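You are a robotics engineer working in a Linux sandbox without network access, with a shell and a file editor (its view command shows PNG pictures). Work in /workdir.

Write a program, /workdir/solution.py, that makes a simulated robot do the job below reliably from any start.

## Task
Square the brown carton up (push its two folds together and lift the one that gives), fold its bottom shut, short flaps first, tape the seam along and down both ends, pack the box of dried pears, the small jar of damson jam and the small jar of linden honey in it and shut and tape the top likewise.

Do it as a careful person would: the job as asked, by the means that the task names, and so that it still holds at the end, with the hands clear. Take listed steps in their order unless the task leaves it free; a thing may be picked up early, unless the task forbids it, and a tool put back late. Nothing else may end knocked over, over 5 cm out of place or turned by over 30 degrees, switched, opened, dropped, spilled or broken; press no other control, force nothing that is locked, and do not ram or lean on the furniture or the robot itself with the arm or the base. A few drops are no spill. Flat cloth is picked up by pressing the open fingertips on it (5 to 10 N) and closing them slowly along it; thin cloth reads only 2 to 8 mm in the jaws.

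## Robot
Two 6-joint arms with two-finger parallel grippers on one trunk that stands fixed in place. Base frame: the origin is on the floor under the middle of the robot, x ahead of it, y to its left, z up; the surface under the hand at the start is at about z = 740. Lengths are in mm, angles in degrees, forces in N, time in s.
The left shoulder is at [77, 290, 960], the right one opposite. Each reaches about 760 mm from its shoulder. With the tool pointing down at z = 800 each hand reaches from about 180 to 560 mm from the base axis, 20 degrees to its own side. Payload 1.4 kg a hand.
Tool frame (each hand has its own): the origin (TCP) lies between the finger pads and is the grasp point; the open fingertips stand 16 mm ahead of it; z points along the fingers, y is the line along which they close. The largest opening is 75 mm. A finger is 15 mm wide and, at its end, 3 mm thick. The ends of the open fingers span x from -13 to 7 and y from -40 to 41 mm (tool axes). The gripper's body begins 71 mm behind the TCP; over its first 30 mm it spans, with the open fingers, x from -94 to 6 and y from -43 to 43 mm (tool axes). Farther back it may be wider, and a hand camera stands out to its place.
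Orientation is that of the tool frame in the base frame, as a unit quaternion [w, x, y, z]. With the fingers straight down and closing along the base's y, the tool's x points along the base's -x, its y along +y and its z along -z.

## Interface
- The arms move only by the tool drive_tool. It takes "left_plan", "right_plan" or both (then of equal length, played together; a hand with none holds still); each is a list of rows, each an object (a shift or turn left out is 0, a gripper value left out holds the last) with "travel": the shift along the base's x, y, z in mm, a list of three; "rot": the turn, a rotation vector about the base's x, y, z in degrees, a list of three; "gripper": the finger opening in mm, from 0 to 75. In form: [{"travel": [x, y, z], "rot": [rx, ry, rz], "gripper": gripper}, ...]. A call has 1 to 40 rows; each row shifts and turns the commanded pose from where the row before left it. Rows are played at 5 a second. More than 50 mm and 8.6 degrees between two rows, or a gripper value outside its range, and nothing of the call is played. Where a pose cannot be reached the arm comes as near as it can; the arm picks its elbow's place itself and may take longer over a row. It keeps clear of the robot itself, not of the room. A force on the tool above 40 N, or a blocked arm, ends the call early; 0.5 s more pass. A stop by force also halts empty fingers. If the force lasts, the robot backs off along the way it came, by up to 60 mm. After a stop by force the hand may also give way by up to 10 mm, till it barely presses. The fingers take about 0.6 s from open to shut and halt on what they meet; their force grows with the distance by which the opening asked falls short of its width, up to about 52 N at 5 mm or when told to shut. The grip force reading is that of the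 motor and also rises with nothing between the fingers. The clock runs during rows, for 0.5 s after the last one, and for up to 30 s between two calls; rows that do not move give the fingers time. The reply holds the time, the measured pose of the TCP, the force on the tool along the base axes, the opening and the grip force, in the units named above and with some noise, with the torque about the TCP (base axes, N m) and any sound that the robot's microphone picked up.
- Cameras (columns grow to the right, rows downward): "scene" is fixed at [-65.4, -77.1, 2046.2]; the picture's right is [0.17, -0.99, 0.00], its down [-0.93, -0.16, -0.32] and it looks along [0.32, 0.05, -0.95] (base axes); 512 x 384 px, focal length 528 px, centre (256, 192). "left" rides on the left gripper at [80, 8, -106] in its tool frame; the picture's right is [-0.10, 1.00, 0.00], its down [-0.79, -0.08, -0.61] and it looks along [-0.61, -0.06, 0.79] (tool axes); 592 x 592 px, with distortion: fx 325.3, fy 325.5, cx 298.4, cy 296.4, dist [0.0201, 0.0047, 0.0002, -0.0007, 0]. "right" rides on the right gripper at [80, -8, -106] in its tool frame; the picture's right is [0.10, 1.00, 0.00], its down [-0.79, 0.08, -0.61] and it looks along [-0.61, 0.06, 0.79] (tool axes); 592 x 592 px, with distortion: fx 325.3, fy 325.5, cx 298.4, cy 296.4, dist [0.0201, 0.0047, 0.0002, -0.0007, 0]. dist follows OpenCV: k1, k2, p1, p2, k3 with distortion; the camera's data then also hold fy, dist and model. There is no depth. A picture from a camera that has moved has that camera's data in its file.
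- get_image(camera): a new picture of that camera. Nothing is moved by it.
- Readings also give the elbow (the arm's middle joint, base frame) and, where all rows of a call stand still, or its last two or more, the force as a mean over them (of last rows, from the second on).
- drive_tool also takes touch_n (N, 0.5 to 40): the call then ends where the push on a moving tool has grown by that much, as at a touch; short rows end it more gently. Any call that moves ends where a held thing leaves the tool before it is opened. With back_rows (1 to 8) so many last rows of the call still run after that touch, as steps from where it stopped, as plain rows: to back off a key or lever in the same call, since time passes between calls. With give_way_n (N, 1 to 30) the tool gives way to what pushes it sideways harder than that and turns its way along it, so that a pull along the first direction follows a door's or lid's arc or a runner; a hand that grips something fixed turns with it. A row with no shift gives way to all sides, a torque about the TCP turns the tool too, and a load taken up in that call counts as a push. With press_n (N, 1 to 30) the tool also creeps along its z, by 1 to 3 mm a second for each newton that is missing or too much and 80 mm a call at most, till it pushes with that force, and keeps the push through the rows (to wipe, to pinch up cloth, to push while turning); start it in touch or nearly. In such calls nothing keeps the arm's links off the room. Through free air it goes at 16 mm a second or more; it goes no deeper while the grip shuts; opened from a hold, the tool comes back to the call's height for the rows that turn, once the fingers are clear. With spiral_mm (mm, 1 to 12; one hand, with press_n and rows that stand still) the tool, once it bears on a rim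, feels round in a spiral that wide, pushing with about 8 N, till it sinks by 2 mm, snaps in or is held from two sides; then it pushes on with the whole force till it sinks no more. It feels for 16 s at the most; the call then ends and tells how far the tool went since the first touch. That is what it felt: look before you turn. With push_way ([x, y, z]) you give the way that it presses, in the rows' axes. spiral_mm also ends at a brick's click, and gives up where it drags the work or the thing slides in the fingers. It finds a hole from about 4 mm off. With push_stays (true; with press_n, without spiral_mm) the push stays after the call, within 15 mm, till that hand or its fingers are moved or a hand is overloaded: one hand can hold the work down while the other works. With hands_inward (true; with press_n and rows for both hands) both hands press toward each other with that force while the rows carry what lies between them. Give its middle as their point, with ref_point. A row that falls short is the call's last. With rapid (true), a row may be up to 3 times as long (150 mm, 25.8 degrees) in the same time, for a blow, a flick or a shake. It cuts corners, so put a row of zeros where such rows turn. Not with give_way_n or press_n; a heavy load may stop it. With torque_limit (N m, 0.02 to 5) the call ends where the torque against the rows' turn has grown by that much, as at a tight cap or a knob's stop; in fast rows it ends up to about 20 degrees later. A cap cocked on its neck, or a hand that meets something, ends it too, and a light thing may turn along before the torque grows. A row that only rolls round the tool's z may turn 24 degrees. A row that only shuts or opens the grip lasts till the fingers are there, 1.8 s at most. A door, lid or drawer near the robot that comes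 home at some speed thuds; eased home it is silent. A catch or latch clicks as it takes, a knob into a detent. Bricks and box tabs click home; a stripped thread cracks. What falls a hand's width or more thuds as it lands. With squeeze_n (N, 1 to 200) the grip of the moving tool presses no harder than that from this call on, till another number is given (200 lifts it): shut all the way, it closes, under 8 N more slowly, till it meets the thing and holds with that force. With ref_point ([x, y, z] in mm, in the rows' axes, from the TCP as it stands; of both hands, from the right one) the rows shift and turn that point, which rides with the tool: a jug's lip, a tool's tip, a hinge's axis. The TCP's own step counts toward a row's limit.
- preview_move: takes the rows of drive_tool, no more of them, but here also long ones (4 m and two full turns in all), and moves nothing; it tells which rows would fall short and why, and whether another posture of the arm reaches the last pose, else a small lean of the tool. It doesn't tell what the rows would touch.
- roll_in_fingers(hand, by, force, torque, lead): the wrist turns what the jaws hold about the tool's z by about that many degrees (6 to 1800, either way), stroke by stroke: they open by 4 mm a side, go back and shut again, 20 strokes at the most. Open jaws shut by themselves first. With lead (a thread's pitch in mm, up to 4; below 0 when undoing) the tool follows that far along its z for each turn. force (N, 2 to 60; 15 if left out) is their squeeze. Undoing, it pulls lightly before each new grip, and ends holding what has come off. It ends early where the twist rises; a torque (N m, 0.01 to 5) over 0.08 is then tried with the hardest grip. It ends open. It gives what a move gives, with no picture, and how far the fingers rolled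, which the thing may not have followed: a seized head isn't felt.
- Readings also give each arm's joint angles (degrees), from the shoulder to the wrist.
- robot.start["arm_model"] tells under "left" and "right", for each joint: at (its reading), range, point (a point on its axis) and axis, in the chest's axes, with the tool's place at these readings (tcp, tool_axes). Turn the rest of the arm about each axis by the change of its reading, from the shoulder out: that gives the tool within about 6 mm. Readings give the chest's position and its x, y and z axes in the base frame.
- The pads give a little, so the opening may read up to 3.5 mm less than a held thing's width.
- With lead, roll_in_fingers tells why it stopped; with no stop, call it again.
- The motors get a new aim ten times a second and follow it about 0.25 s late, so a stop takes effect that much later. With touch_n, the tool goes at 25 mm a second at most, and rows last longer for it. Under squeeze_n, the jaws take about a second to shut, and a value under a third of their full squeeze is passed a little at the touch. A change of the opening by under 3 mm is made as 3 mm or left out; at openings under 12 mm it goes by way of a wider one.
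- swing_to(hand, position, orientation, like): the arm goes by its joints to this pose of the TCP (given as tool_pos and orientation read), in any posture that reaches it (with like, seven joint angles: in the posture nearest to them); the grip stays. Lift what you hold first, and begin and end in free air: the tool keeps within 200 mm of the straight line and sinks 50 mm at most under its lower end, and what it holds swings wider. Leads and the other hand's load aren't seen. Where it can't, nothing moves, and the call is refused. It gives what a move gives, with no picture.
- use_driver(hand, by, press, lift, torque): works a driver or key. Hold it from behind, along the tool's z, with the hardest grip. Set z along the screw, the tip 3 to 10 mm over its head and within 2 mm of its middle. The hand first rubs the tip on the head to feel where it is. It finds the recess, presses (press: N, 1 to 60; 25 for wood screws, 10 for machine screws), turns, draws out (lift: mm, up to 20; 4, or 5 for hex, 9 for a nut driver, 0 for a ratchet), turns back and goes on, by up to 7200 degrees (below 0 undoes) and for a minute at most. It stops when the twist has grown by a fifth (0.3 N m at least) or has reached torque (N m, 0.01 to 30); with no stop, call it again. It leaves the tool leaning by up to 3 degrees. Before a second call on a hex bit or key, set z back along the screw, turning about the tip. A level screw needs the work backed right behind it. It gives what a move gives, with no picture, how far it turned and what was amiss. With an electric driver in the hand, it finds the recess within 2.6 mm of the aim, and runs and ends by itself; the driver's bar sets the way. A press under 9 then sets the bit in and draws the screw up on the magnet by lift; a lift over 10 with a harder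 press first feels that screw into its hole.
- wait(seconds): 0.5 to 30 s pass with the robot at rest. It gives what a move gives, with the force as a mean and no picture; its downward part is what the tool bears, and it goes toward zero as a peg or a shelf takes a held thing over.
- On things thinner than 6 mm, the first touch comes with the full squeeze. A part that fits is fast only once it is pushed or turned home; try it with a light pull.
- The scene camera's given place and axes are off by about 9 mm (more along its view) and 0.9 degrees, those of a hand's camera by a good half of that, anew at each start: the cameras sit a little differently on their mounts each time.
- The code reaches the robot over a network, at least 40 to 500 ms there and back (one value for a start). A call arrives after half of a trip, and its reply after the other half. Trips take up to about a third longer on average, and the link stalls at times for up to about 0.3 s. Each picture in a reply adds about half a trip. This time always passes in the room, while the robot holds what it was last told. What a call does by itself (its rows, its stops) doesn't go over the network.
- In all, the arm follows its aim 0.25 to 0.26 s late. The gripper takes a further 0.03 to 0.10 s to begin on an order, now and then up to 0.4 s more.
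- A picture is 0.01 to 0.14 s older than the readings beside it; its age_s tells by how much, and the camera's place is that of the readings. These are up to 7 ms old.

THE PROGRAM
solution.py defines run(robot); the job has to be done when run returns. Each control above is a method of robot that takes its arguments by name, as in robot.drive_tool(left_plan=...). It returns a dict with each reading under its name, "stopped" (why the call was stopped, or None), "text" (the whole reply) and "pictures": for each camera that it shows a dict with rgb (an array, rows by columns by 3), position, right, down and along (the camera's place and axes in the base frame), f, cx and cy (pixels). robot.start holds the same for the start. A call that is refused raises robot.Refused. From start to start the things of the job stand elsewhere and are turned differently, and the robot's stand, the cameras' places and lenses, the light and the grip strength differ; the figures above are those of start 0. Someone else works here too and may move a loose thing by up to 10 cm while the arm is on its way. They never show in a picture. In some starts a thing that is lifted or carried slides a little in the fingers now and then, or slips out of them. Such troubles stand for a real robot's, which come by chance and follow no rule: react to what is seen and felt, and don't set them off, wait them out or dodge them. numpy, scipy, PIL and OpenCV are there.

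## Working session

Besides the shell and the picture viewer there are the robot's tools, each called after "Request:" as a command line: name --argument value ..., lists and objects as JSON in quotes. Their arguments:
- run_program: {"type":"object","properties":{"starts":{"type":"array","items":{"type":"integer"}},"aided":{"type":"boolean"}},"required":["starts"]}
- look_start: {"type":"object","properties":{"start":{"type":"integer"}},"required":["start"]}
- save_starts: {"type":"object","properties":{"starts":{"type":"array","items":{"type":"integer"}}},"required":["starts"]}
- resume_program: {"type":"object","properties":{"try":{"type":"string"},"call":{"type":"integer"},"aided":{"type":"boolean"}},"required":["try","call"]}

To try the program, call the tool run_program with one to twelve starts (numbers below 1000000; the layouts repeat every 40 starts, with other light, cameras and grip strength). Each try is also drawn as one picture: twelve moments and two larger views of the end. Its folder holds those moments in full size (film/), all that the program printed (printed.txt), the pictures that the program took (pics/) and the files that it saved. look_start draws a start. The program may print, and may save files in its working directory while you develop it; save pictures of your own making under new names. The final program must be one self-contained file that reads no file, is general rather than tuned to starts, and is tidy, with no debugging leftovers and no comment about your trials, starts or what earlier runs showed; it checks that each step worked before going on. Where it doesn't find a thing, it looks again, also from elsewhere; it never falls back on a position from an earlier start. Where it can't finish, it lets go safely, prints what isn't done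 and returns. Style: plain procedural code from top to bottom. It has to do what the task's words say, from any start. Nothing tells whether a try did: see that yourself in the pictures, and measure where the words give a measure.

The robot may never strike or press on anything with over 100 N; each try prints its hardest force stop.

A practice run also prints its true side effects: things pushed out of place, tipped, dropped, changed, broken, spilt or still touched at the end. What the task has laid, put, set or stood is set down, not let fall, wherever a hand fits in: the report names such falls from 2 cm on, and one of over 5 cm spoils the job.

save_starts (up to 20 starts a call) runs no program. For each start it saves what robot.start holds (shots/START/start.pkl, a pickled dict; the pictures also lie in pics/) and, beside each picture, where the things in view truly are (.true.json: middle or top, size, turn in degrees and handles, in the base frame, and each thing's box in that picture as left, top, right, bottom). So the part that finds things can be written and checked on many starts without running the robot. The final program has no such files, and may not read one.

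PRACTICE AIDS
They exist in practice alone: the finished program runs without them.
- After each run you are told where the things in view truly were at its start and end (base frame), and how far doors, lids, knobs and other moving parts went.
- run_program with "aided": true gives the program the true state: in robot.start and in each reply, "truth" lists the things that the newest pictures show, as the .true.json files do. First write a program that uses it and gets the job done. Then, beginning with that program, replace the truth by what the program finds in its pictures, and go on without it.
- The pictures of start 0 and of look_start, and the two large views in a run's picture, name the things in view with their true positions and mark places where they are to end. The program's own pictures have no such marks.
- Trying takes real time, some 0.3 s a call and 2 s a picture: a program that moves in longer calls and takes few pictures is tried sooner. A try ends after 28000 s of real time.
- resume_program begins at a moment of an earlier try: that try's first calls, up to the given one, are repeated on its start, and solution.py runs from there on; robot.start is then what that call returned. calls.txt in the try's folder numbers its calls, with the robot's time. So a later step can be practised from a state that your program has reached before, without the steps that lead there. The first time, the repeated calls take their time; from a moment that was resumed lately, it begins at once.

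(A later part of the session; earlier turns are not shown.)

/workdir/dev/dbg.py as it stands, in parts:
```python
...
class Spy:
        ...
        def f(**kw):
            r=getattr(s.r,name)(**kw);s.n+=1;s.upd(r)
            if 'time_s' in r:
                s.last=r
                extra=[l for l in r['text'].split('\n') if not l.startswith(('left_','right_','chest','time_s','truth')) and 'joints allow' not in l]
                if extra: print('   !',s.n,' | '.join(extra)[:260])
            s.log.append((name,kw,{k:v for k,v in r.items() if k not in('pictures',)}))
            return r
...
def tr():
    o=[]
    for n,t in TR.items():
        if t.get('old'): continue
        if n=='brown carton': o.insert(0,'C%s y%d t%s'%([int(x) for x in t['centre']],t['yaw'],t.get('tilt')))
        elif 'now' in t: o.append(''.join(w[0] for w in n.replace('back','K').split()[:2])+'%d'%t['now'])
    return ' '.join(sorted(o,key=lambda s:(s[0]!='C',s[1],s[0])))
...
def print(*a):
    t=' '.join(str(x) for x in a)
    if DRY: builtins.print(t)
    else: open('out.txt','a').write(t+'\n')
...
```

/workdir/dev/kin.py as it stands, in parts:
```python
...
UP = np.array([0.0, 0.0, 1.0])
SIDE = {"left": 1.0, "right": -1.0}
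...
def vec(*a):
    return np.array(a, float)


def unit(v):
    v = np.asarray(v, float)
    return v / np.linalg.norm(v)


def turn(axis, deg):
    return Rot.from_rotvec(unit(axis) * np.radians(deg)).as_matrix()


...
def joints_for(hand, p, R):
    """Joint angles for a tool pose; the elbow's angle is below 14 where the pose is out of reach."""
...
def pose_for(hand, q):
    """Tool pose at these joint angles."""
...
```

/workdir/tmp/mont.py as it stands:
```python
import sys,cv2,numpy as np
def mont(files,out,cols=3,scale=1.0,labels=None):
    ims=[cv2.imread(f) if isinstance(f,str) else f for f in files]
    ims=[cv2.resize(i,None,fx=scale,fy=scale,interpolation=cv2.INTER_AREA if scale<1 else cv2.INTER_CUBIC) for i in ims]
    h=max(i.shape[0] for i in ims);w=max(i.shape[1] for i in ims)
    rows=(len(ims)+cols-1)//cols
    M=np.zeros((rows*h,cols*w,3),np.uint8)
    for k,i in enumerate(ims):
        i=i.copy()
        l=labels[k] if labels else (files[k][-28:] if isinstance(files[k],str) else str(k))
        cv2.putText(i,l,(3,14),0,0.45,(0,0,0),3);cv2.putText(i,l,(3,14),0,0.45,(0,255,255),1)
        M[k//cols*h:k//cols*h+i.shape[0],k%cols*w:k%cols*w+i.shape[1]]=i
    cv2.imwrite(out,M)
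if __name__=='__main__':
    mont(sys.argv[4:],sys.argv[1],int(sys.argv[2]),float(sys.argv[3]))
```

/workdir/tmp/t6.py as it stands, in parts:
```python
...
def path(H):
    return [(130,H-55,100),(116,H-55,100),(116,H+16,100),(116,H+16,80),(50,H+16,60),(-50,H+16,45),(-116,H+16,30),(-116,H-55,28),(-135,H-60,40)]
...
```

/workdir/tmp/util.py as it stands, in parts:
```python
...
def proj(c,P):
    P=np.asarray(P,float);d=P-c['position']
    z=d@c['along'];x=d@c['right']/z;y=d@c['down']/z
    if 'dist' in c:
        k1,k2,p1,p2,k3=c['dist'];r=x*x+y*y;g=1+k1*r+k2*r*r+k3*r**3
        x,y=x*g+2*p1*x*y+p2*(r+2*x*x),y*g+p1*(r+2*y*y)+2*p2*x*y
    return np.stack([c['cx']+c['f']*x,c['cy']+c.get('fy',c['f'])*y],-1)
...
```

View /workdir/tmp/m.png

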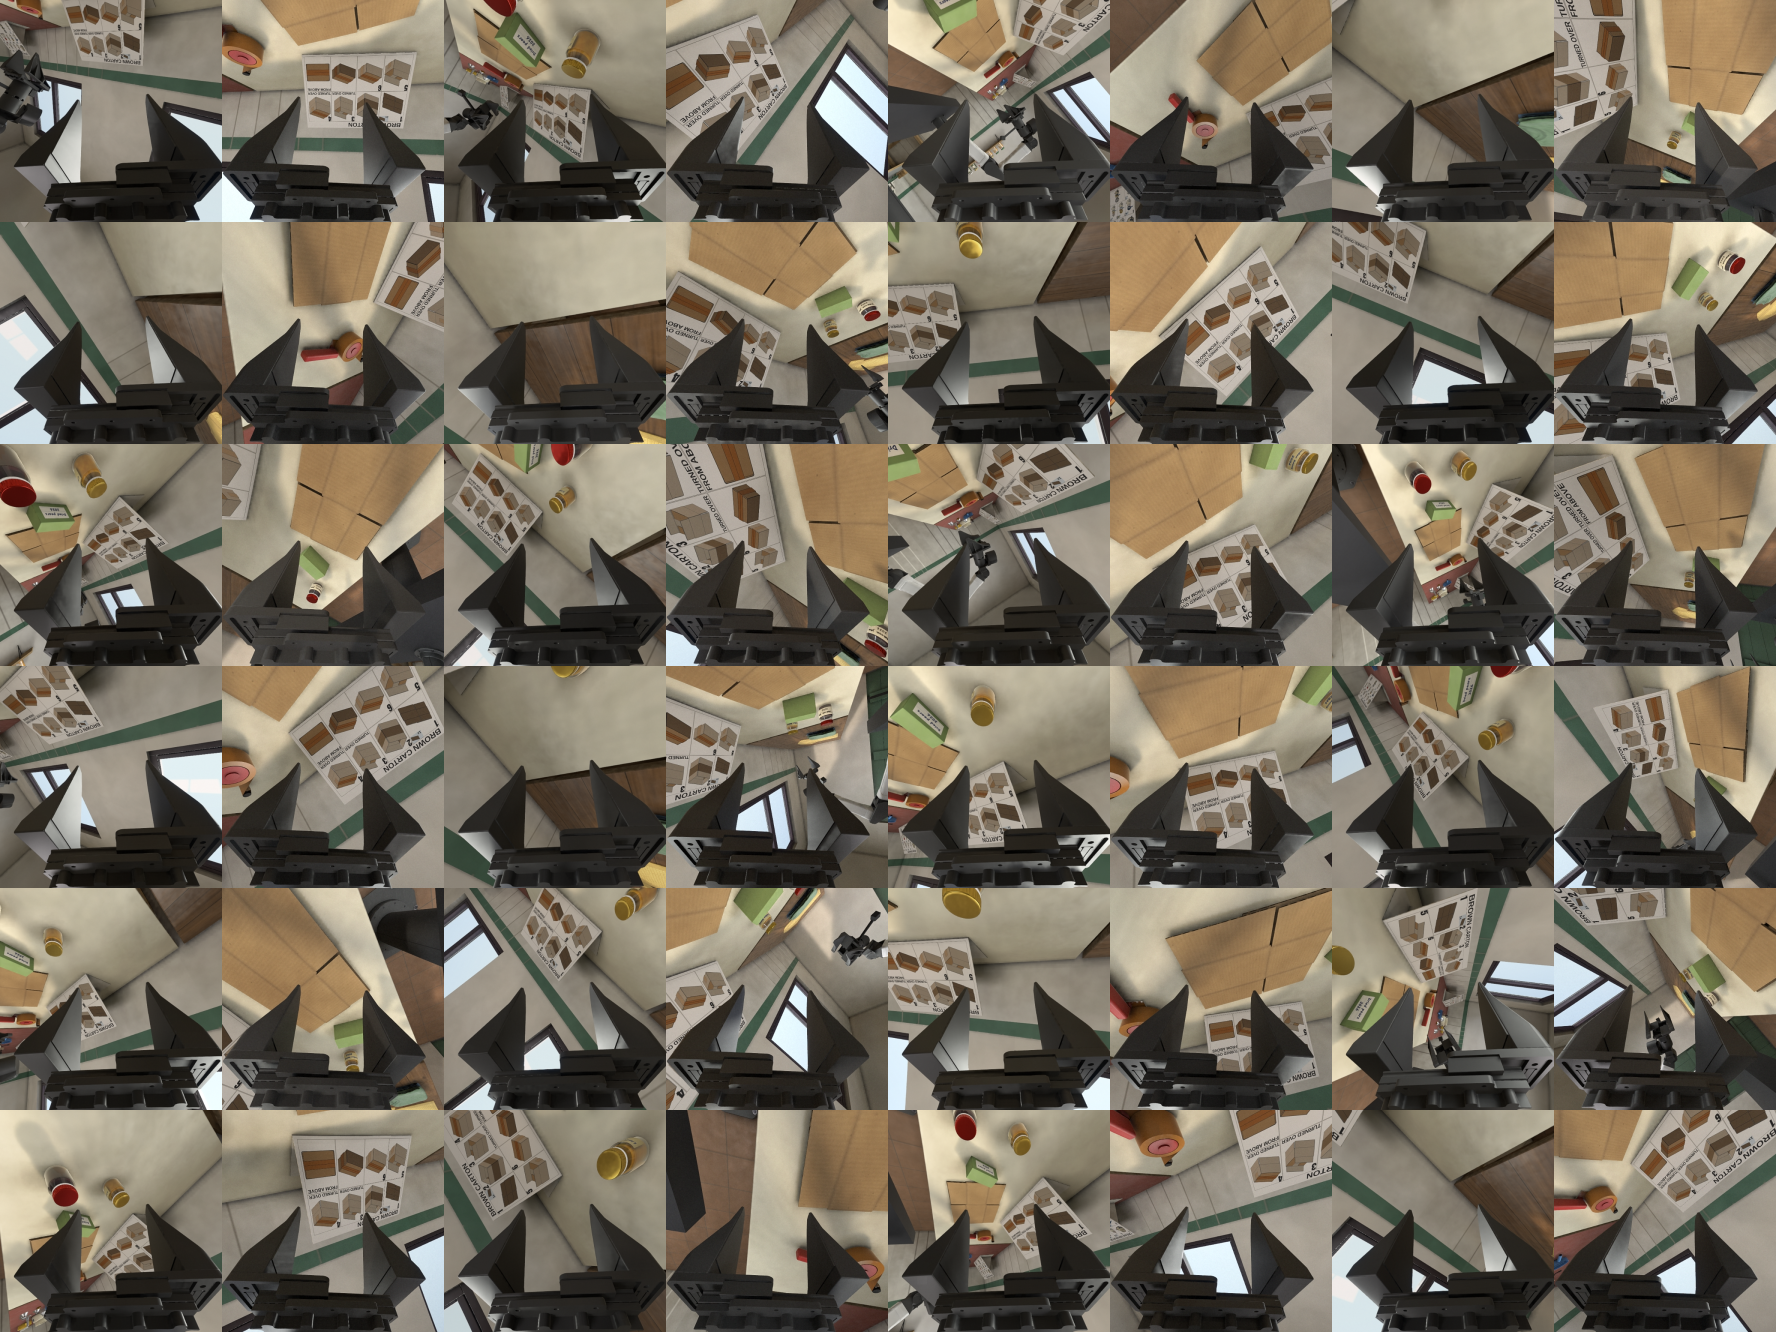

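```bash
cd /workdir && cat > tmp/ba1.py <<'E'
import sys;sys.path.insert(0,'tmp')
from util import *
from kin import *
import time
def feats(pic):
    g=cv2.cvtColor(pic['rgb'],cv2.COLOR_RGB2GRAY)
    m=np.full(g.shape,255,np.uint8)
    cv2.fillPoly(m,[np.array([(0,592),(0,430),(130,270),(200,235),(235,300),(235,430),(360,430),(360,300),(390,230),(450,270),(592,410),(592,592)])],0)
    k,d=cv2.SIFT_create(1500,contrastThreshold=0.02).detectAndCompute(g,m)
    K=np.array([[pic['f'],0,pic['cx']],[0,pic['fy'],pic['cy']],[0,0,1]])
    if not k: return np.zeros((0,3)),np.zeros((0,128),np.float32)
    p=cv2.undistortPoints(np.array([x.pt for x in k])[:,None]+0.25,K,pic['dist'])[:,0]
    d=np.sqrt(d/d.sum(1,keepdims=True)).astype(np.float32)
    return np.c_[p,np.ones(len(p))],d
for s in (1,24,41):
    t0=time.time()
    D=pickle.load(open(f'runs/043_start{s}/cal.pkl','rb'))
    F=[feats(d[2]) for d in D]
    C=[(d[2]['position'],np.column_stack([d[2][k] for k in('right','down','along')])) for d in D]
    M=[]
    for i in range(len(D)):
        for j in range(i):
            if min(len(F[i][0]),len(F[j][0]))<10: continue
            S=F[i][1]@F[j][1].T
            b=S.argmax(1);top=np.partition(S,-2,axis=1)[:,-2:]
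            d=np.sqrt(np.maximum(2-2*top,0));ok=(d[:,1]<0.75*d[:,0])&(S.argmax(0)[b]==np.arange(len(b)))
            a=np.nonzero(ok)[0];b=b[a]
            if len(a)<12: continue
            u=F[i][0][a]@C[i][1].T;v=F[j][0][b]@C[j][1].T
            u/=np.linalg.norm(u,axis=1)[:,None];v/=np.linalg.norm(v,axis=1)[:,None]
            t=unit(C[j][0]-C[i][0]);e=np.abs(np.cross(u,v)@t)
            ok=e<0.15;a,b=a[ok],b[ok]
            if len(a)<12: continue
            E,inl=cv2.findEssentialMat(F[i][0][a,:2],F[j][0][b,:2],np.eye(3),cv2.RANSAC,0.999,1.0/325)
            if inl is None or inl.sum()<12: continue
            inl=inl[:,0]>0;M.append((i,j,a[inl],b[inl]))
    print(s,len(M),sum(len(m[2]) for m in M),time.time()-t0)
    pickle.dump(([f[0] for f in F],C,M,[(d[0],d[1]) for d in D]),open(f'tmp/ba_{s}.pkl','wb'))
E
python3 tmp/ba1.py
```

```text
1 623 24208 11.051426887512207
24 659 24095 9.391847848892212
41 685 29249 8.185471534729004
```

```bash
cd /workdir && cat > tmp/ba2.py <<'E'
import sys;sys.path.insert(0,'tmp')
from util import *
from kin import *
import scipy.sparse as sp
def load(s):
    F,C,M,A=pickle.load(open(f'tmp/ba_{s}.pkl','rb'))
    I=np.concatenate([[m[0]]*len(m[2]) for m in M]);J=np.concatenate([[m[1]]*len(m[2]) for m in M])
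    U=np.vstack([F[m[0]][m[2]] for m in M]);V=np.vstack([F[m[1]][m[3]] for m in M])
    U/=np.linalg.norm(U,axis=1)[:,None];V/=np.linalg.norm(V,axis=1)[:,None]
    return I,J,U,V,np.array([c[0] for c in C]),Rot.from_matrix(np.array([c[1] for c in C])).as_matrix(),A
def resid(P,R,I,J,U,V):
    u=np.einsum('nij,nj->ni',R[I],U);v=np.einsum('nij,nj->ni',R[J],V);t=P[J]-P[I]
    n=np.cross(u,v);sc=np.sqrt((np.cross(t,u)**2).sum(1)+(np.cross(t,v)**2).sum(1))/325
    r=(n*t).sum(1)/sc
    dt=n/sc[:,None]-r[:,None]*t/(t*t).sum(1)[:,None]
    du=np.cross(u,np.cross(v,t))/sc[:,None];dv=np.cross(v,np.cross(t,u))/sc[:,None]
    N=len(r);cols=np.hstack([I[:,None]*6+np.arange(6),J[:,None]*6+np.arange(6)])
    return r,sp.csr_matrix((np.hstack([-dt,du,dt,dv]).ravel(),cols.ravel(),np.arange(N+1)*12),shape=(N,len(P)*6))
if __name__=='__main__':
  for s in (1,24,41):
    I,J,U,V,P0,R0,A=load(s);P,R=P0.copy(),R0.copy()
    pw=np.tile([1/8]*3+[1/0.05]*3,len(P))**2
    for c in [20,10,5,3,2,1,1,.7,.5,.5,.5,.5,.5,.5,.5]:
        r,Jm=resid(P,R,I,J,U,V);w=1/(1+(r/c)**2)/c**2/4
        e=np.hstack([P-P0,Rot.from_matrix(R@R0.transpose(0,2,1)).as_rotvec()]).ravel()
        H=(Jm.T@sp.diags(w)@Jm).toarray()+np.diag(pw)
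        d=-np.linalg.solve(H,Jm.T@(w*r)+pw*e).reshape(-1,6)
        P=P+d[:,:3];R=Rot.from_rotvec(d[:,3:]).as_matrix()@R
    print(s,np.median(abs(r)),(abs(r)<1).mean())
    sd=np.sqrt(np.diag(np.linalg.inv(H))).reshape(-1,6);out=[]
    for h in SIDE:
      for i,(hh,a) in enumerate(A):
        if hh!=h: continue
        n=((I==i)|(J==i))&(abs(r)<1)
        dR=R[i]@R0[i].T;p=P[i]+dR@(a['p']-P0[i]);Rt=dR@a['R']
        dq=joints_for(h,p,Rt)-joints_for(h,a['p'],a['R'])
        out.append((h,a,p,Rt,dq,n.sum()))
        if s==24 and n.sum()>150: print(h[0],n.sum(),a['q'].round(),a['way'].round(),'dp',(p-a['p']).round(),'dq',dq)
      X=np.array([o[4] for o in out if o[0]==h and o[5]>150]);print(h,len(X),'mean',X.mean(0),'sd',X.std(0).round(2).tolist(), 'dp rms',np.sqrt(np.mean([(o[2]-o[1]['p'])**2 for o in out if o[0]==h and o[5]>150],0)))
    pickle.dump(out,open(f'tmp/free_{s}.pkl','wb'))
E
python3 tmp/ba2.py
```

```text
1 0.17561403209100787 0.9489424983476537
left 21 mean [ 0.2 -0.9  1.1 -1.4  0.4 -0. ] sd [0.6, 0.63, 1.1, 1.19, 0.54, 0.78] dp rms [2.7 3.2 3.7]
right 23 mean [-0.7  0.7 -1.   0.7 -0.1  2.1] sd [0.89, 1.18, 2.27, 2.54, 1.04, 1.18] dp rms [3.3 4.7 3.9]
24 0.16122940492211876 0.9536003320190911
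l 1856 [ -8. -47. 140.  28.  49.  -5.] [-1. -1.  1. -1. -1. -1.] dp [-6.  2. 19.] dq [-2.6 -3.9 -0.2 -0.6 -3.4  0.2]
l 1148 [ -7.  30.  94.  50.  40. -37.] [ 1.  1. -1.  1. -1. -1.] dp [ 1. -1. -2.] dq [-0.2 -2.5  4.7 -6.4 -0.9  0.3]
l 1546 [ -0. -12. 118.  47.  36. -92.] [ 1. -1.  1. -1. -1. -1.] dp [-2.  0. 12.] dq [-0.3 -4.2  3.  -4.5 -0.7  1.4]
l 653 [ 19.  -1. 108.  40. 105.  13.] [ 1. -1.  1. -1.  1. -1.] dp [ 6. -8.  7.] dq [-0.2 -2.7  2.9 -5.5 -2.   1.8]
l 1495 [ -4. -20. 113.  42.  74.  20.] [-1. -1.  1.  1. -1.  1.] dp [ 4.  4. 14.] dq [-2.4 -2.3  1.6 -4.1 -3.6 -0.1]
l 1443 [  2. -15. 137.  15.  64. -53.] [ 1.  1.  1. -1. -1. -1.] dp [ 0. -2. 15.] dq [-0.3 -3.8  2.2 -3.4 -0.9  1.7]
l 1781 [-25. -12. 129.  44.  45.   8.] [-1.  1. -1.  1. -1.  1.] dp [2. 9. 2.] dq [-2.4 -0.7  0.7 -1.7 -2.1 -3.2]
l 1422 [ -4.  18. 101.  21.  26. -67.] [ 1.  1. -1. -1. -1. -1.] dp [-4. -1. 10.] dq [-0.  -3.5  4.8 -7.  -0.4  2.1]
l 1657 [ 10. -30. 115.  69.  72. -74.] [ 1. -1.  1.  1.  1. -1.] dp [ 1. -5. 12.] dq [ 0.1 -3.7  1.2 -3.2 -1.1  2. ]
l 1043 [-17. -16. 132.  -2.  48. -25.] [-1.  1.  1. -1. -1.  1.] dp [-5.  2. 18.] dq [-1.4 -2.9  1.2 -2.7 -2.1  0.7]
l 847 [ 10.  38.  55.  76.  80. -28.] [ 1.  1. -1.  1. -1. -1.] dp [ 5. -6. -3.] dq [ 0.1 -4.7  8.7 -9.1 -1.3  1.5]
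l 1893 [-16.  20. 101.  57.  31.  -1.] [-1. -1.  1. -1. -1.  1.] dp [-0.  3. -4.] dq [-0.7 -1.2  2.7 -3.6 -1.3 -2.1]
l 455 [-10.  23.  58.  78.  74. -51.] [ 1.  1. -1.  1.  1. -1.] dp [ 7.  5. -0.] dq [-1.2 -3.4  6.2 -7.2 -1.6  0.3]
l 1926 [-27.  -1. 112.  49.  22.   0.] [-1. -1.  1. -1. -1.  1.] dp [-1.  8.  1.] dq [-1.7  0.5 -0.5  1.3 -1.9 -5.5]
l 957 [  6.  11. 121.   1.  80.  -0.] [ 1.  1.  1. -1.  1. -1.] dp [ 2. -4. 14.] dq [-0.2 -2.7  3.  -5.1 -1.5  1.8]
l 1998 [  5.  -2. 148. -34.  56. -91.] [-1. -1.  1. -1. -1. -1.] dp [-12.  -5.  20.] dq [ 1.2 -4.3  3.9 -5.5  1.   2.8]
l 723 [ 20. -10. 130.  33.  96. -42.] [ 1. -1. -1.  1.  1.  1.] dp [  1. -10.   8.] dq [ 1.  -3.6  2.4 -3.9 -0.9  2.4]
l 1999 [ -4.  21. 107.  19.  51.  47.] [-1.  1. -1. -1. -1.  1.] dp [ 0. -1.  5.] dq [-0.4 -1.9  4.3 -7.5 -2.   0.8]
l 870 [ 14.   4.  82.  77.  75. -49.] [ 1. -1. -1.  1.  1. -1.] dp [ 7. -7.  6.] dq [ 0.1 -2.7  2.6 -5.2 -1.3  1.8]
l 2121 [-16.  10.  90.  73.  35.   2.] [-1.  1. -1.  1. -1. -1.] dp [ 2.  6. -2.] dq [-1.3 -1.2  2.  -2.9 -1.3 -2.4]
left 20 mean [-0.6 -2.8  2.9 -4.4 -1.5  0.4] sd [1.04, 1.29, 2.12, 2.42, 0.97, 2.08] dp rms [ 4.6  5.4 10.7]
r 1276 [ 22. -10. 109.  42. 111.  27.] [-1. -1.  1. -1.  1.  0.] dp [  1.  -4. -11.] dq [-1.3  3.5 -2.5  3.5 -1.   0.6]
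r 1172 [-22.  24.  98.  26.  22.  -6.] [-1.  1. -1. -1. -1. -1.] dp [ 3. -2.  2.] dq [-0.2  2.1 -3.7  4.5 -0.1  2.7]
r 903 [ 14.  14.  89.  52.  87. -78.] [ 1.  1.  1. -1. -1. -1.] dp [ -6. -11. -14.] dq [-1.1  1.9 -0.5  2.3  0.6  2. ]
r 321 [-34. -15. 139.  29.  67.  45.] [-1. -1.  1. -1. -1.  1.] dp [ 3.  5. -2.] dq [ 0.8  2.2 -1.4  1.7 -0.2  3.2]
r 683 [  4.  19.  77.  68.  76. -35.] [ 1.  1. -1.  1.  1. -1.] dp [-6. -6. -5.] dq [-1.   2.5 -2.5  3.9  0.   2. ]
r 1232 [-11.  12. 132. -11.  54.  30.] [-1. -1.  1. -1. -1.  1.] dp [ 2. -2. -7.] dq [-0.3  2.5 -3.4  5.2 -0.1  1.2]
r 473 [ 6. 14. 88. 64. 62. -4.] [ 1.  1. -1.  1.  1. -1.] dp [-2. -5. -0.] dq [-0.9  2.8 -3.5  4.7  0.3  2.2]
r 901 [ 17.  10. 122.   1.  96. -60.] [-1.  1.  1. -1.  1.  1.] dp [  2. -11. -17.] dq [-1.9  3.2 -2.7  3.9 -1.2  0.1]
r 800 [-5. 19. 92. 51. 60. 12.] [-1.  1. -1.  1. -1.  1.] dp [-3. -0. -3.] dq [-0.2  1.7 -1.7  2.8  0.2  2.5]
r 707 [ -3.  21.  76.  66.  76. -78.] [ 1.  1. -1.  1.  1. -1.] dp [-4. -9. -5.] dq [-1.4  3.9 -5.4  5.8 -0.4  1.4]
r 1740 [-14.   7. 101.  32.  67.  27.] [-1. -1.  1. -1. -1.  1.] dp [ 1.  2. -7.] dq [ 0.2  2.7 -2.7  3.6  0.3  2.1]
r 867 [-21.  10. 110.  59.  33. -78.] [-1.  1.  1.  1. -1. -1.] dp [1. 1. 3.] dq [ 0.   1.7 -2.5  2.3 -0.2  3.8]
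r 673 [-13.  17.  92.  56.  66.  -8.] [ 1.  1. -1. -1.  1.  1.] dp [-4. -1. -1.] dq [-0.6  1.8 -2.1  3.3 -0.2  2.3]
r 1252 [-18. -52. 129.  51.  72. -85.] [-1. -1.  1. -1.  1. -1.] dp [  0.   3. -13.] dq [1.6 1.6 0.3 0.8 1.1 2.8]
r 288 [-12.  28. 102.  56.  17. -50.] [-1.  1.  1. -1. -1. -1.] dp [ 5. -3.  7.] dq [-0.5  1.6 -3.4  3.3 -0.   4. ]
r 300 [ -2. -22. 164. -26.  46. -80.] [ 1. -1.  1. -1. -1. -1.] dp [  6.  -9. -17.] dq [-2.3  5.1 -3.4  4.5 -1.6 -0.8]
r 893 [-23.  17.  98.  23.  52. -16.] [-1.  1. -1.  1.  1.  1.] dp [ 1.  1. -5.] dq [-0.1  2.7 -3.7  4.4 -0.3  1.9]
r 552 [-22. -24. 147. -11.  80.  19.] [-1. -1.  1. -1. -1. -1.] dp [  7.   0. -11.] dq [ 0.1  4.2 -3.2  3.1 -0.4  1.3]
r 1101 [ 15. -35. 133.  24. 107.  62.] [ 1. -1. -1.  1.  1.  1.] dp [  5.  -1. -14.] dq [-0.7  3.9 -1.6  1.9 -0.4  0.8]
r 401 [-11.  10. 100.  55.  76.  29.] [-1.  1. -1.  1. -1. -1.] dp [-0. -0.  3.] dq [-0.4  3.1 -4.5  5.4 -0.2  2.3]
r 1336 [-42. -18. 138.  29.  44.   8.] [-1. -1.  1. -1. -1. -1.] dp [ 5.  9. -1.] dq [ 1.9  1.  -0.1 -0.5  0.6  5.5]
right 21 mean [-0.4  2.7 -2.6  3.3 -0.2  2.1] sd [0.99, 1.01, 1.36, 1.52, 0.59, 1.35] dp rms [3.7 5.4 8.9]
41 0.16807509191722253 0.9596225511983316
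left 23 mean [-0.  -0.9  1.  -0.7 -0.  -1.2] sd [0.42, 0.69, 1.07, 0.79, 0.33, 0.63] dp rms [4.4 2.4 3.5]
right 23 mean [-0.6  0.8 -1.1  0.3  0.1  2.8] sd [0.76, 1.05, 2.1, 2.55, 0.85, 0.75] dp rms [5.  4.6 4.7]
```

```bash
cd /workdir && cat > tmp/ba3.py <<'E'
from ba2 import *
def chain(hand,q):
    s=SIDE[hand];base=turn(UP,-s*q[0]);upper=base@turn((0,1,0),q[1]);fore=upper@turn((0,1,0),q[2]-90);wrist=fore@turn((0,1,0),q[3])
    w2=wrist@turn(UP,s*(q[4]-90));R=w2@turn((1,0,0),-s*q[5])@turn((0,1,0),90)
    p=np.cumsum([vec(60,300*s,960),base@vec(20,0,0),upper@vec(0,0,264),fore@vec(245,0,60),wrist@vec(74,0,0),R@vec(0,0,60)],0)
    ax=np.array([-s*UP,base[:,1],base[:,1],base[:,1],s*wrist[:,2],-s*R[:,2]])
    com=[(p[1]+p[2])/2,(p[2]+p[3])/2,(p[3]+p[4])/2,p[4],p[5]+R@vec(8,0,10)];m=[1.3,0.9,0.45,0.4,0.7]
    tau=np.array([sum(mm*ax[j]@np.cross(c-p[j],-9.81*UP)/1000 for c,mm in list(zip(com,m))[max(j-1,0):]) for j in range(6)])
    return p,ax,tau
def cols(h,a,P,Rc,names):
    p,ax,tau=chain(h,a['q']);T=np.radians(np.hstack([np.cross(ax,P-p),ax]).T);q=a['q']
    rot=lambda o,Ax:np.radians(np.hstack([np.cross(Ax,P-o),Ax]).T)
    tra=lambda Ax:np.hstack([Ax,0*Ax]).T
    B={'off':(T,3),'cam':(tra(a['R'].T),5),'camr':(rot(P,a['R'].T),3),'way':(T*a['way'],1),'sag':((T*tau)[:,1:],1),'gs':((T*np.tanh(tau/0.03))[:,1:],1),
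       'gain':(T*(q-vec(0,0,100,40,70,0))/100,3),'sin':(T*np.sin(np.radians(q)),3),'cos':(T*np.cos(np.radians(q)),3),'base':(tra(np.eye(3)),5),'baser':(rot(p[0],np.eye(3)[:2]),1),
       'tcpr':(rot(a['p'],np.eye(3)),3),'len':(tra(np.array([unit(x) for x in np.diff(p,axis=0)])),3)}
    return np.hstack([B[n][0] for n in names]),np.concatenate([[B[n][1]]*B[n][0].shape[1] for n in names]),[B[n][0].shape[1] for n in names]
def fit(s,names,show=False):
    I,J,U,V,P0,R0,A=load(s);I,J,U,V=I[::3],J[::3],U[::3],V[::3]
    Ms=[cols(h,a,P0[i],R0[i],names) for i,(h,a) in enumerate(A)];n=Ms[0][0].shape[1]
    G=np.zeros((len(A)*6,2*n))
    for i,(h,a) in enumerate(A): o=n*(h=='right');G[6*i:6*i+6,o:o+n]=Ms[i][0]
    pw=np.tile(1./Ms[0][1]**2,2);x=np.zeros(2*n)
    for c in [20,10,5,3,2,2,1.5,1,1,1,1,1,1]:
        d=(G@x).reshape(-1,6);P=P0+d[:,:3];R=Rot.from_rotvec(d[:,3:]).as_matrix()@R0
        r,Jm=resid(P,R,I,J,U,V);w=1/(1+(r/c)**2)/c**2/10;Jx=Jm@G
        x-=np.linalg.solve(Jx.T@(Jx*w[:,None])+np.diag(pw),Jx.T@(w*r)+pw*x)
    if show:
        for k,h in enumerate(SIDE): print('   ',h[0],' '.join('%s%s'%(nm,v) for nm,v in zip(names,np.split(x[k*n:k*n+n],np.cumsum(Ms[0][2])))))
    return np.median(abs(r))
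if __name__=='__main__':
  b=['off','cam','camr']
  for names in (['off'],['cam','camr'],b,b+['way'],b+['sag'],b+['gs'],b+['gain'],b+['sin','cos'],b+['base','baser'],b+['tcpr'],b+['len'],b+['way','sag','gs','sin','cos','base','baser','tcpr','len']):
    print(names,[round(fit(s,names),2) for s in (1,24,41)])
E
cd /workdir && PYTHONPATH=tmp python3 tmp/ba3.py
```

```text
Traceback (most recent call last):
  File "/workdir/tmp/ba3.py", line 1, in <module>
    from ba2 import *
  File "/workdir/tmp/ba2.py", line 2, in <module>
    from util import *
  File "/workdir/tmp/util.py", line 1, in <module>
    import json,cv2,numpy as np,pickle,glob,sys
ModuleNotFoundError: No module named 'cv2'
```

```bash
cd /workdir && time python3 tmp/ba3.py
```

```text
['off'] [np.float64(1.05), np.float64(0.75), np.float64(0.8)]
['cam', 'camr'] [np.float64(0.9), np.float64(4.65), np.float64(0.91)]
['off', 'cam', 'camr'] [np.float64(0.55), np.float64(0.61), np.float64(0.53)]
['off', 'cam', 'camr', 'way'] [np.float64(0.31), np.float64(0.34), np.float64(0.31)]
['off', 'cam', 'camr', 'sag'] [np.float64(0.45), np.float64(0.5), np.float64(0.44)]
['off', 'cam', 'camr', 'gs'] [np.float64(0.46), np.float64(0.55), np.float64(0.46)]
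['off', 'cam', 'camr', 'gain'] [np.float64(0.41), np.float64(0.46), np.float64(0.4)]
['off', 'cam', 'camr', 'sin', 'cos'] [np.float64(0.37), np.float64(0.4), np.float64(0.37)]
['off', 'cam', 'camr', 'base', 'baser'] [np.float64(0.53), np.float64(0.61), np.float64(0.52)]
['off', 'cam', 'camr', 'tcpr'] [np.float64(0.49), np.float64(0.56), np.float64(0.47)]
['off', 'cam', 'camr', 'len'] [np.float64(0.5), np.float64(0.55), np.float64(0.49)]
['off', 'cam', 'camr', 'way', 'sag', 'gs', 'sin', 'cos', 'base', 'baser', 'tcpr', 'len'] [np.float64(0.19), np.float64(0.22), np.float64(0.19)]
real	0m5.585s
user	0m8.768s
sys	0m0.487s
```

```bash
cd /workdir && cat > tmp/ba4.py <<'E'
from ba3 import *
np.set_printoptions(precision=2)
b=['off','cam','camr','way']
for names in (b,b+['sag'],b+['gs'],b+['gain'],b+['sin','cos'],b+['base','baser'],b+['len'],b+['sag','gs'],b+['sag','gain'],b+['sag','gs','gain']):
    print(names,[float(round(fit(s,names),3)) for s in (1,24,41)])
for s in (1,24,41): print(fit(s,b+['sag'],True))
for s in (1,24,41): print(fit(s,b+['sag','gs','gain'],True))
E
python3 tmp/ba4.py
```

```text
['off', 'cam', 'camr', 'way'] [0.311, 0.345, 0.306]
['off', 'cam', 'camr', 'way', 'sag'] [0.259, 0.3, 0.257]
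['off', 'cam', 'camr', 'way', 'gs'] [0.269, 0.313, 0.255]
['off', 'cam', 'camr', 'way', 'gain'] [0.258, 0.284, 0.252]
['off', 'cam', 'camr', 'way', 'sin', 'cos'] [0.228, 0.268, 0.224]
['off', 'cam', 'camr', 'way', 'base', 'baser'] [0.285, 0.332, 0.288]
['off', 'cam', 'camr', 'way', 'len'] [0.287, 0.321, 0.281]
['off', 'cam', 'camr', 'way', 'sag', 'gs'] [0.223, 0.28, 0.212]
['off', 'cam', 'camr', 'way', 'sag', 'gain'] [0.227, 0.27, 0.22]
['off', 'cam', 'camr', 'way', 'sag', 'gs', 'gain'] [0.214, 0.255, 0.204]
    l off[ 0.65  0.42  0.28 -1.68  0.37 -0.95] cam[-4.92  0.37  2.45] camr[-0.24 -0.5   0.76] way[-0.17 -0.03 -0.03 -0.02 -0.1  -0.07] sag[ 0.05  0.02  0.34  0.78 -0.11]
    r off[-0.32 -0.35  0.52 -1.39 -0.11  2.92] cam[-1.75  3.13 -2.19] camr[0.37 0.01 1.48] way[-0.19 -0.03  0.01  0.02 -0.11 -0.11] sag[0.1  0.12 0.27 0.61 0.17]
0.25864628000391754
    l off[ 3.53  0.02  0.67 -6.27 -0.32  0.35] cam[-3.64 -3.01  2.57] camr[ 0.12  0.53 -0.47] way[-0.19  0.02 -0.02 -0.05 -0.15 -0.15] sag[ 0.05 -0.13  0.42  0.68 -0.03]
    r off[-4.78  0.01  0.86  3.04 -2.09  1.84] cam[0.08 2.7  3.44] camr[0.15 0.04 0.15] way[-0.17 -0.1   0.    0.01 -0.12 -0.1 ] sag[0.07 0.03 0.25 0.54 0.18]
0.3004441268841128
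    l off[ 0.41  0.37  0.55 -1.94  0.39 -1.58] cam[ 1.45  2.7  -6.66] camr[0.01 0.04 0.27] way[-0.17 -0.04 -0.01 -0.01 -0.1  -0.11] sag[ 0.06  0.02  0.35  0.87 -0.16]
    r off[-0.13 -0.16  0.68 -1.45 -0.08  2.79] cam[-3.29  3.42  2.43] camr[ 0.21 -0.1   1.52] way[-0.19 -0.05  0.01  0.03 -0.12 -0.09] sag[0.1  0.1  0.21 0.52 0.32]
0.25743492011382874
    l off[ 0.41  0.81 -0.24 -1.57  0.34 -1.  ] cam[-4.76  0.46  2.38] camr[-0.24 -0.52  0.73] way[-0.17 -0.04 -0.04 -0.04 -0.1  -0.05] sag[-0.07  0.1   0.31  0.66 -0.05] gs[ 0.16 -0.03  0.03  0.04 -0.01] gain[-0.04  1.43 -0.02 -0.02  0.02 -0.08]
    r off[-0.26 -0.59  0.73 -0.84  0.09  2.4 ] cam[-0.41  2.71 -3.34] camr[ 0.15 -0.04  1.93] way[-0.2   0.    0.01 -0.02 -0.08 -0.07] sag[ 0.19 -0.12  0.12  0.23  0.03] gs[0.36 0.08 0.03 0.04 0.01] gain[ 0.05 -2.52 -0.45 -0.52 -0.06 -0.04]
0.21365415364677554
    l off[ 3.82  0.74  0.04 -6.06 -0.4   0.64] cam[-5.45 -2.05  4.84] camr[0.13 0.56 0.05] way[-0.17  0.05 -0.03 -0.03 -0.16 -0.09] sag[-0.02 -0.09  0.27  0.44 -0.06] gs[ 0.24  0.   -0.2  -0.03 -0.37] gain[-0.96 -0.37 -0.88 -0.86 -0.54 -0.78]
    r off[-5.18 -0.19  0.95  3.4  -1.86  1.64] cam[1.3  2.38 3.06] camr[-0.02 -0.03  0.44] way[-0.19 -0.08 -0.01 -0.04 -0.1  -0.06] sag[ 0.09 -0.07  0.42  0.03  0.02] gs[ 0.29  0.11 -0.09  0.    0.32] gain[ 0.43 -0.42  0.17  0.27 -0.33  0.4 ]
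0.254709364254398
    l off[-0.05  0.69  0.45 -1.9   0.33 -1.81] cam[ 1.13  2.47 -6.41] camr[0.01 0.02 0.08] way[-0.16 -0.03 -0.03 -0.05 -0.1  -0.08] sag[-0.09  0.07  0.34  0.64 -0.08] gs[ 0.18  0.05 -0.02  0.06 -0.06] gain[-0.15  1.56 -0.45 -0.23 -0.13 -0.19]
    r off[ 0.22 -0.25  0.36 -0.71  0.09  2.61] cam[-2.33  3.18  1.91] camr[ 0.06 -0.12  1.68] way[-0.19 -0.03 -0.01 -0.03 -0.09 -0.06] sag[ 0.22 -0.11  0.13  0.29  0.01] gs[ 0.36  0.04 -0.05  0.07  0.08] gain[-0.22 -2.8  -0.26 -0.35 -0.03  0.07]
0.20399807377775092
```

```bash
cd /workdir
cat > tmp/ba5.py <<'E'
from ba3 import *
np.set_printoptions(precision=2)
DATA={s:load(s) for s in (1,24,41)}
PR={'camr':0.35,'cam':3.5,'gain':1,'base':2,'baser':.3,'len':1.5,'sin':1,'cos':1}
def fitall(own,common,show=False,sel=None,fixed=None):
    S=[]
    for s,(I,J,U,V,P0,R0,A) in DATA.items():
        k=np.arange(len(I))%3==0
        if sel is not None: k=np.isin(I//2,sel)&np.isin(J//2,sel)
        Mo=[cols(h,a,P0[i],R0[i],own) for i,(h,a) in enumerate(A)];Mc=[cols(h,a,P0[i],R0[i],common) for i,(h,a) in enumerate(A)]
        S.append((I[k],J[k],U[k],V[k],P0,R0,A,Mo,Mc))
    n=Mo[0][0].shape[1];m=Mc[0][0].shape[1];N=6*n+m;Gs=[]
    po=Mo[0][1].astype(float).copy();o=0
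    for nm,c in zip(own,Mo[0][2]):
        if nm in PR: po[o:o+c]=PR[nm]
        o+=c
    pw=1/np.r_[np.tile(po,6),Mc[0][1]]**2;x=np.zeros(N);x0=x.copy()
    if fixed is not None: x0[-m:]=fixed;x=x0.copy();pw[-m:]=1e9
    for k,d in enumerate(S):
        G=np.zeros((len(d[6])*6,N))
        for i,(h,a) in enumerate(d[6]): o=n*(2*k+(h=='right'));G[6*i:6*i+6,o:o+n]=d[7][i][0];G[6*i:6*i+6,-m:]=d[8][i][0]
        Gs.append(G)
    for c in [20,10,5,3,2,2,1.5,1,1,1,1,1]:
        H=np.diag(pw);g=pw*(x-x0);med=[]
        for G,(I,J,U,V,P0,R0,A,_,_) in zip(Gs,S):
            d=(G@x).reshape(-1,6);P=P0+d[:,:3];R=Rot.from_rotvec(d[:,3:]).as_matrix()@R0
            r,Jm=resid(P,R,I,J,U,V);w=1/(1+(r/c)**2)/c**2*300/len(r);Jx=Jm@G;H=H+Jx.T@(Jx*w[:,None]);g=g+Jx.T@(w*r);med.append(np.median(abs(r)))
        x-=np.linalg.solve(H,g)
    T=[]
    for G,(I,J,U,V,P0,R0,A,_,_) in zip(Gs,S):
        d=(G@x).reshape(-1,6);T.append(np.c_[d[:,:3]+np.cross(d[:,3:],np.array([a['p'] for h,a in A])-P0),np.degrees(d[:,3:])])
    if show:
        for k in range(6): print('   ',' '.join('%s%s'%(nm,v) for nm,v in zip(own,np.split(x[k*n:k*n+n],np.cumsum(Mo[0][2])))))
        print('   common',' '.join('%s%s'%(nm,v) for nm,v in zip(common,np.split(x[-m:],np.cumsum(Mc[0][2])))))
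    return np.array(T),np.array(med),x[-m:]
if __name__=='__main__':
    b=['off','cam','camr']
    T0,med,_=fitall(b+['gain','base','baser','len'],['way','sag','gs'],True);print(med,np.sqrt((T0**2).mean((0,1))))
    for own,common in ((b,['way']),(b,['way','sag']),(b,['way','sag','gs']),(b+['gain'],['way','sag']),(b+['len'],['way','sag']),(b+['base','baser'],['way','sag'])):
        T,med,xc=fitall(own,common,own==b and len(common)==2);print(own[3:],common,med,np.sqrt(((T-T0)**2).mean((0,1))))
        if own==b and len(common)==2: fx=xc
    rng=np.random.default_rng(0)
    for n in (6,6,8,8,10,10,12):
        T,med,_=fitall(b,['way','sag'],sel=rng.choice(26,n,replace=False),fixed=fx);print(n,med,np.sqrt(((T-T0)**2).mean((0,1))))
E
python3 tmp/ba5.py
```

```text
    off[ 0.34  0.01 -0.07 -1.34  0.3  -1.67] cam[-4.22 -0.82  1.72] camr[-0.22 -0.49  0.04] gain[ 0.13  0.22  0.25  0.11  0.16 -0.01] base[-0.04  0.1  -0.38] baser[0.08 0.13] len[0.05 0.   0.24 0.22 0.32]
    off[-0.32  0.4   0.2  -1.11  0.05  4.21] cam[-0.06 -0.9  -1.65] camr[ 0.15 -0.04  0.09] gain[ 0.07 -0.18 -0.12 -0.27  0.07  0.01] base[ 0.04 -0.1   0.38] baser[ 0.01 -0.13] len[-0.02  0.27 -0.28 -0.21 -0.3 ]
    off[ 3.47 -0.1  -0.49 -6.12 -0.32  0.77] cam[-2.83 -1.64  2.02] camr[0.17 0.41 0.  ] gain[-0.28  0.18  0.12 -0.07  0.17 -0.06] base[-0.35 -0.01  0.05] baser[-0.04  0.07] len[ 0.08 -0.4   0.    0.3   0.37]
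    off[-4.86  0.1   0.19  3.68 -1.93  1.86] cam[1.06 1.26 2.76] camr[-0.06  0.05  0.  ] gain[ 0.17 -0.11  0.11 -0.07  0.13  0.09] base[ 0.35  0.01 -0.05] baser[ 0.02 -0.1 ] len[0.04 0.1  0.16 0.07 0.51]
    off[ 0.   -0.04  0.42 -1.73  0.3  -1.88] cam[ 1.54  2.27 -4.8 ] camr[ 0.02  0.02 -0.02] gain[-0.07 -0.04 -0.14 -0.14 -0.09 -0.11] base[-0.02  0.06 -0.31] baser[0.04 0.1 ] len[ 0.19  0.06  0.09 -0.12 -0.88]
    off[-0.03  0.81 -0.09 -1.08  0.07  4.14] cam[-2.24 -0.41  2.16] camr[ 0.05 -0.09  0.08] gain[-0.12 -0.2  -0.05 -0.17  0.12 -0.  ] base[ 0.02 -0.06  0.31] baser[ 0.03 -0.11] len[ 0.02  0.13 -0.21  0.09  0.4 ]
   common way[-0.18 -0.03 -0.01 -0.03 -0.11 -0.08] sag[0.05 0.01 0.29 0.72 0.05] gs[0.29 0.02 0.   0.05 0.01]
[0.22 0.31 0.21] [10.65 13.85  7.65  2.07  3.15  3.32]
[] ['way'] [0.33 0.39 0.32] [1.54 1.07 1.77 0.17 0.2  0.11]
    off[ 0.34 -0.02  0.56 -1.66  0.43 -1.69] cam[-5.28 -1.01  1.78] camr[-0.21 -0.49  0.04]
    off[-0.17  0.05  0.81 -1.59 -0.18  4.24] cam[-0.38 -0.58 -1.31] camr[ 0.3  -0.06  0.08]
    off[ 3.61 -0.14  0.11 -6.48 -0.28  0.86] cam[-2.94 -1.9   2.4 ] camr[0.14 0.4  0.  ]
    off[-4.7  -0.18  0.98  3.09 -2.11  1.9 ] cam[-0.35  1.53  3.63] camr[ 0.1   0.08 -0.01]
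    off[ 0.11  0.01  0.8  -1.96  0.46 -1.86] cam[ 1.21  1.9  -6.8 ] camr[ 0.    0.03 -0.01]
    off[ 0.03  0.36  0.62 -1.53 -0.12  4.21] cam[-2.27  0.03  3.26] camr[ 0.21 -0.12  0.08]
   common way[-0.19 -0.03 -0.   -0.   -0.12 -0.1 ] sag[0.07 0.02 0.34 0.67 0.26]
[] ['way', 'sag'] [0.28 0.35 0.27] [1.5  1.44 1.56 0.11 0.12 0.12]
[] ['way', 'sag', 'gs'] [0.24 0.34 0.23] [0.64 1.05 0.39 0.05 0.06 0.12]
['gain'] ['way', 'sag'] [0.25 0.32 0.25] [0.61 0.54 0.53 0.1  0.06 0.1 ]
['len'] ['way', 'sag'] [0.27 0.33 0.26] [1.23 1.1  1.72 0.11 0.12 0.11]
['base', 'baser'] ['way', 'sag'] [0.26 0.34 0.26] [1.4  1.63 1.78 0.11 0.12 0.16]
6 [0.22 0.24 0.21] [4.01 2.81 2.48 0.2  0.25 0.34]
6 [0.22 0.22 0.17] [2.88 2.15 3.64 0.2  0.35 0.36]
8 [0.17 0.19 0.2 ] [1.85 1.8  1.65 0.13 0.22 0.2 ]
8 [0.22 0.22 0.2 ] [1.7  2.92 1.13 0.15 0.28 0.29]
10 [0.26 0.34 0.26] [2.24 1.77 2.99 0.13 0.29 0.22]
10 [0.23 0.27 0.2 ] [2.37 1.37 1.34 0.1  0.16 0.12]
12 [0.24 0.27 0.21] [2.47 1.49 1.83 0.12 0.32 0.16]
```

```bash
cd /workdir && cat > tmp/ba6.py <<'E'
from ba5 import *
ch=[]
for s in range(40):
    S=pickle.load(open(f'shots/{s}/start.pkl','rb'))
    e=[]
    for h in SIDE:
        q=np.delete(S[h+'_joint angles'],2);e+=list(pose_for(h,q)[0]-S[h+'_tool_pos'])
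    ch.append(list(S['chest position'])+[np.degrees(S['chest axes'][0][1])]+e)
ch=np.array(ch);print(ch.min(0),ch.max(0))
b=['off','cam','camr'];T,med,xc=fitall(b,['way','sag','gs'],True)
D=pickle.load(open('runs/043_start24/cal.pkl','rb'));tr={t['name']:t for d in D for t in d[3]}
ims=[]
for i in (16,29,35,37,46,15):
    h,a,pic,_=D[i];dR=Rot.from_rotvec(np.radians(T[1,i,3:])).as_matrix();c=dict(pic)
    c['position']=a['p']+T[1,i,:3]+dR@(pic['position']-a['p'])
    for k in('right','down','along'):c[k]=dR@pic[k]
    im=pic['rgb'][:,:,::-1].copy()
    for n in ('small jar of damson jam','small jar of linden honey','box of dried pears','brown carton back top flap'):
        P=vec(*tr[n]['centre'][:2],tr[n].get('foot_top_z',[0,751])[1])
        for cc,col in((pic,(255,0,0)),(c,(0,255,0))): cv2.circle(im,tuple(proj(cc,P).clip(-999,999).round().astype(int).tolist()),3,col,-1)
    ims.append(im[:400])
cv2.imwrite('tmp/m.png',np.vstack([np.hstack(ims[:3]),np.hstack(ims[3:])]))
E
python3 tmp/ba6.py
```

```text
[ -0.2   -0.2  959.8    0.    -0.25  -0.38  -0.26  -0.54  -0.67  -0.42] [  0.2    0.2  960.2    0.02   0.62   0.37   0.54   0.51   0.33   0.64]
    off[ 0.45  0.13  0.1  -1.56  0.41 -1.68] cam[-4.67 -0.87  2.27] camr[-0.22 -0.51  0.04]
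    off[-0.37  0.07  0.31 -1.15  0.    4.18] cam[-0.29 -1.01 -2.12] camr[ 0.14 -0.04  0.1 ]
    off[ 3.73  0.02 -0.36 -6.4  -0.31  0.86] cam[-2.64 -1.81  2.81] camr[0.14 0.41 0.  ]
    off[-4.97 -0.18  0.48  3.53 -1.94  1.82] cam[-0.13  1.15  3.03] camr[-0.07  0.09  0.01]
    off[ 0.21  0.16  0.33 -1.86  0.43 -1.84] cam[ 1.73  2.05 -6.37] camr[-0.01  0.01 -0.01]
    off[-0.2   0.36  0.12 -1.08  0.06  4.13] cam[-2.17 -0.66  2.73] camr[ 0.01 -0.1   0.09]
   common way[-0.18 -0.03 -0.02 -0.03 -0.1  -0.09] sag[ 0.05 -0.01  0.39  0.59  0.07] gs[ 0.3   0.11 -0.    0.04  0.  ]
```

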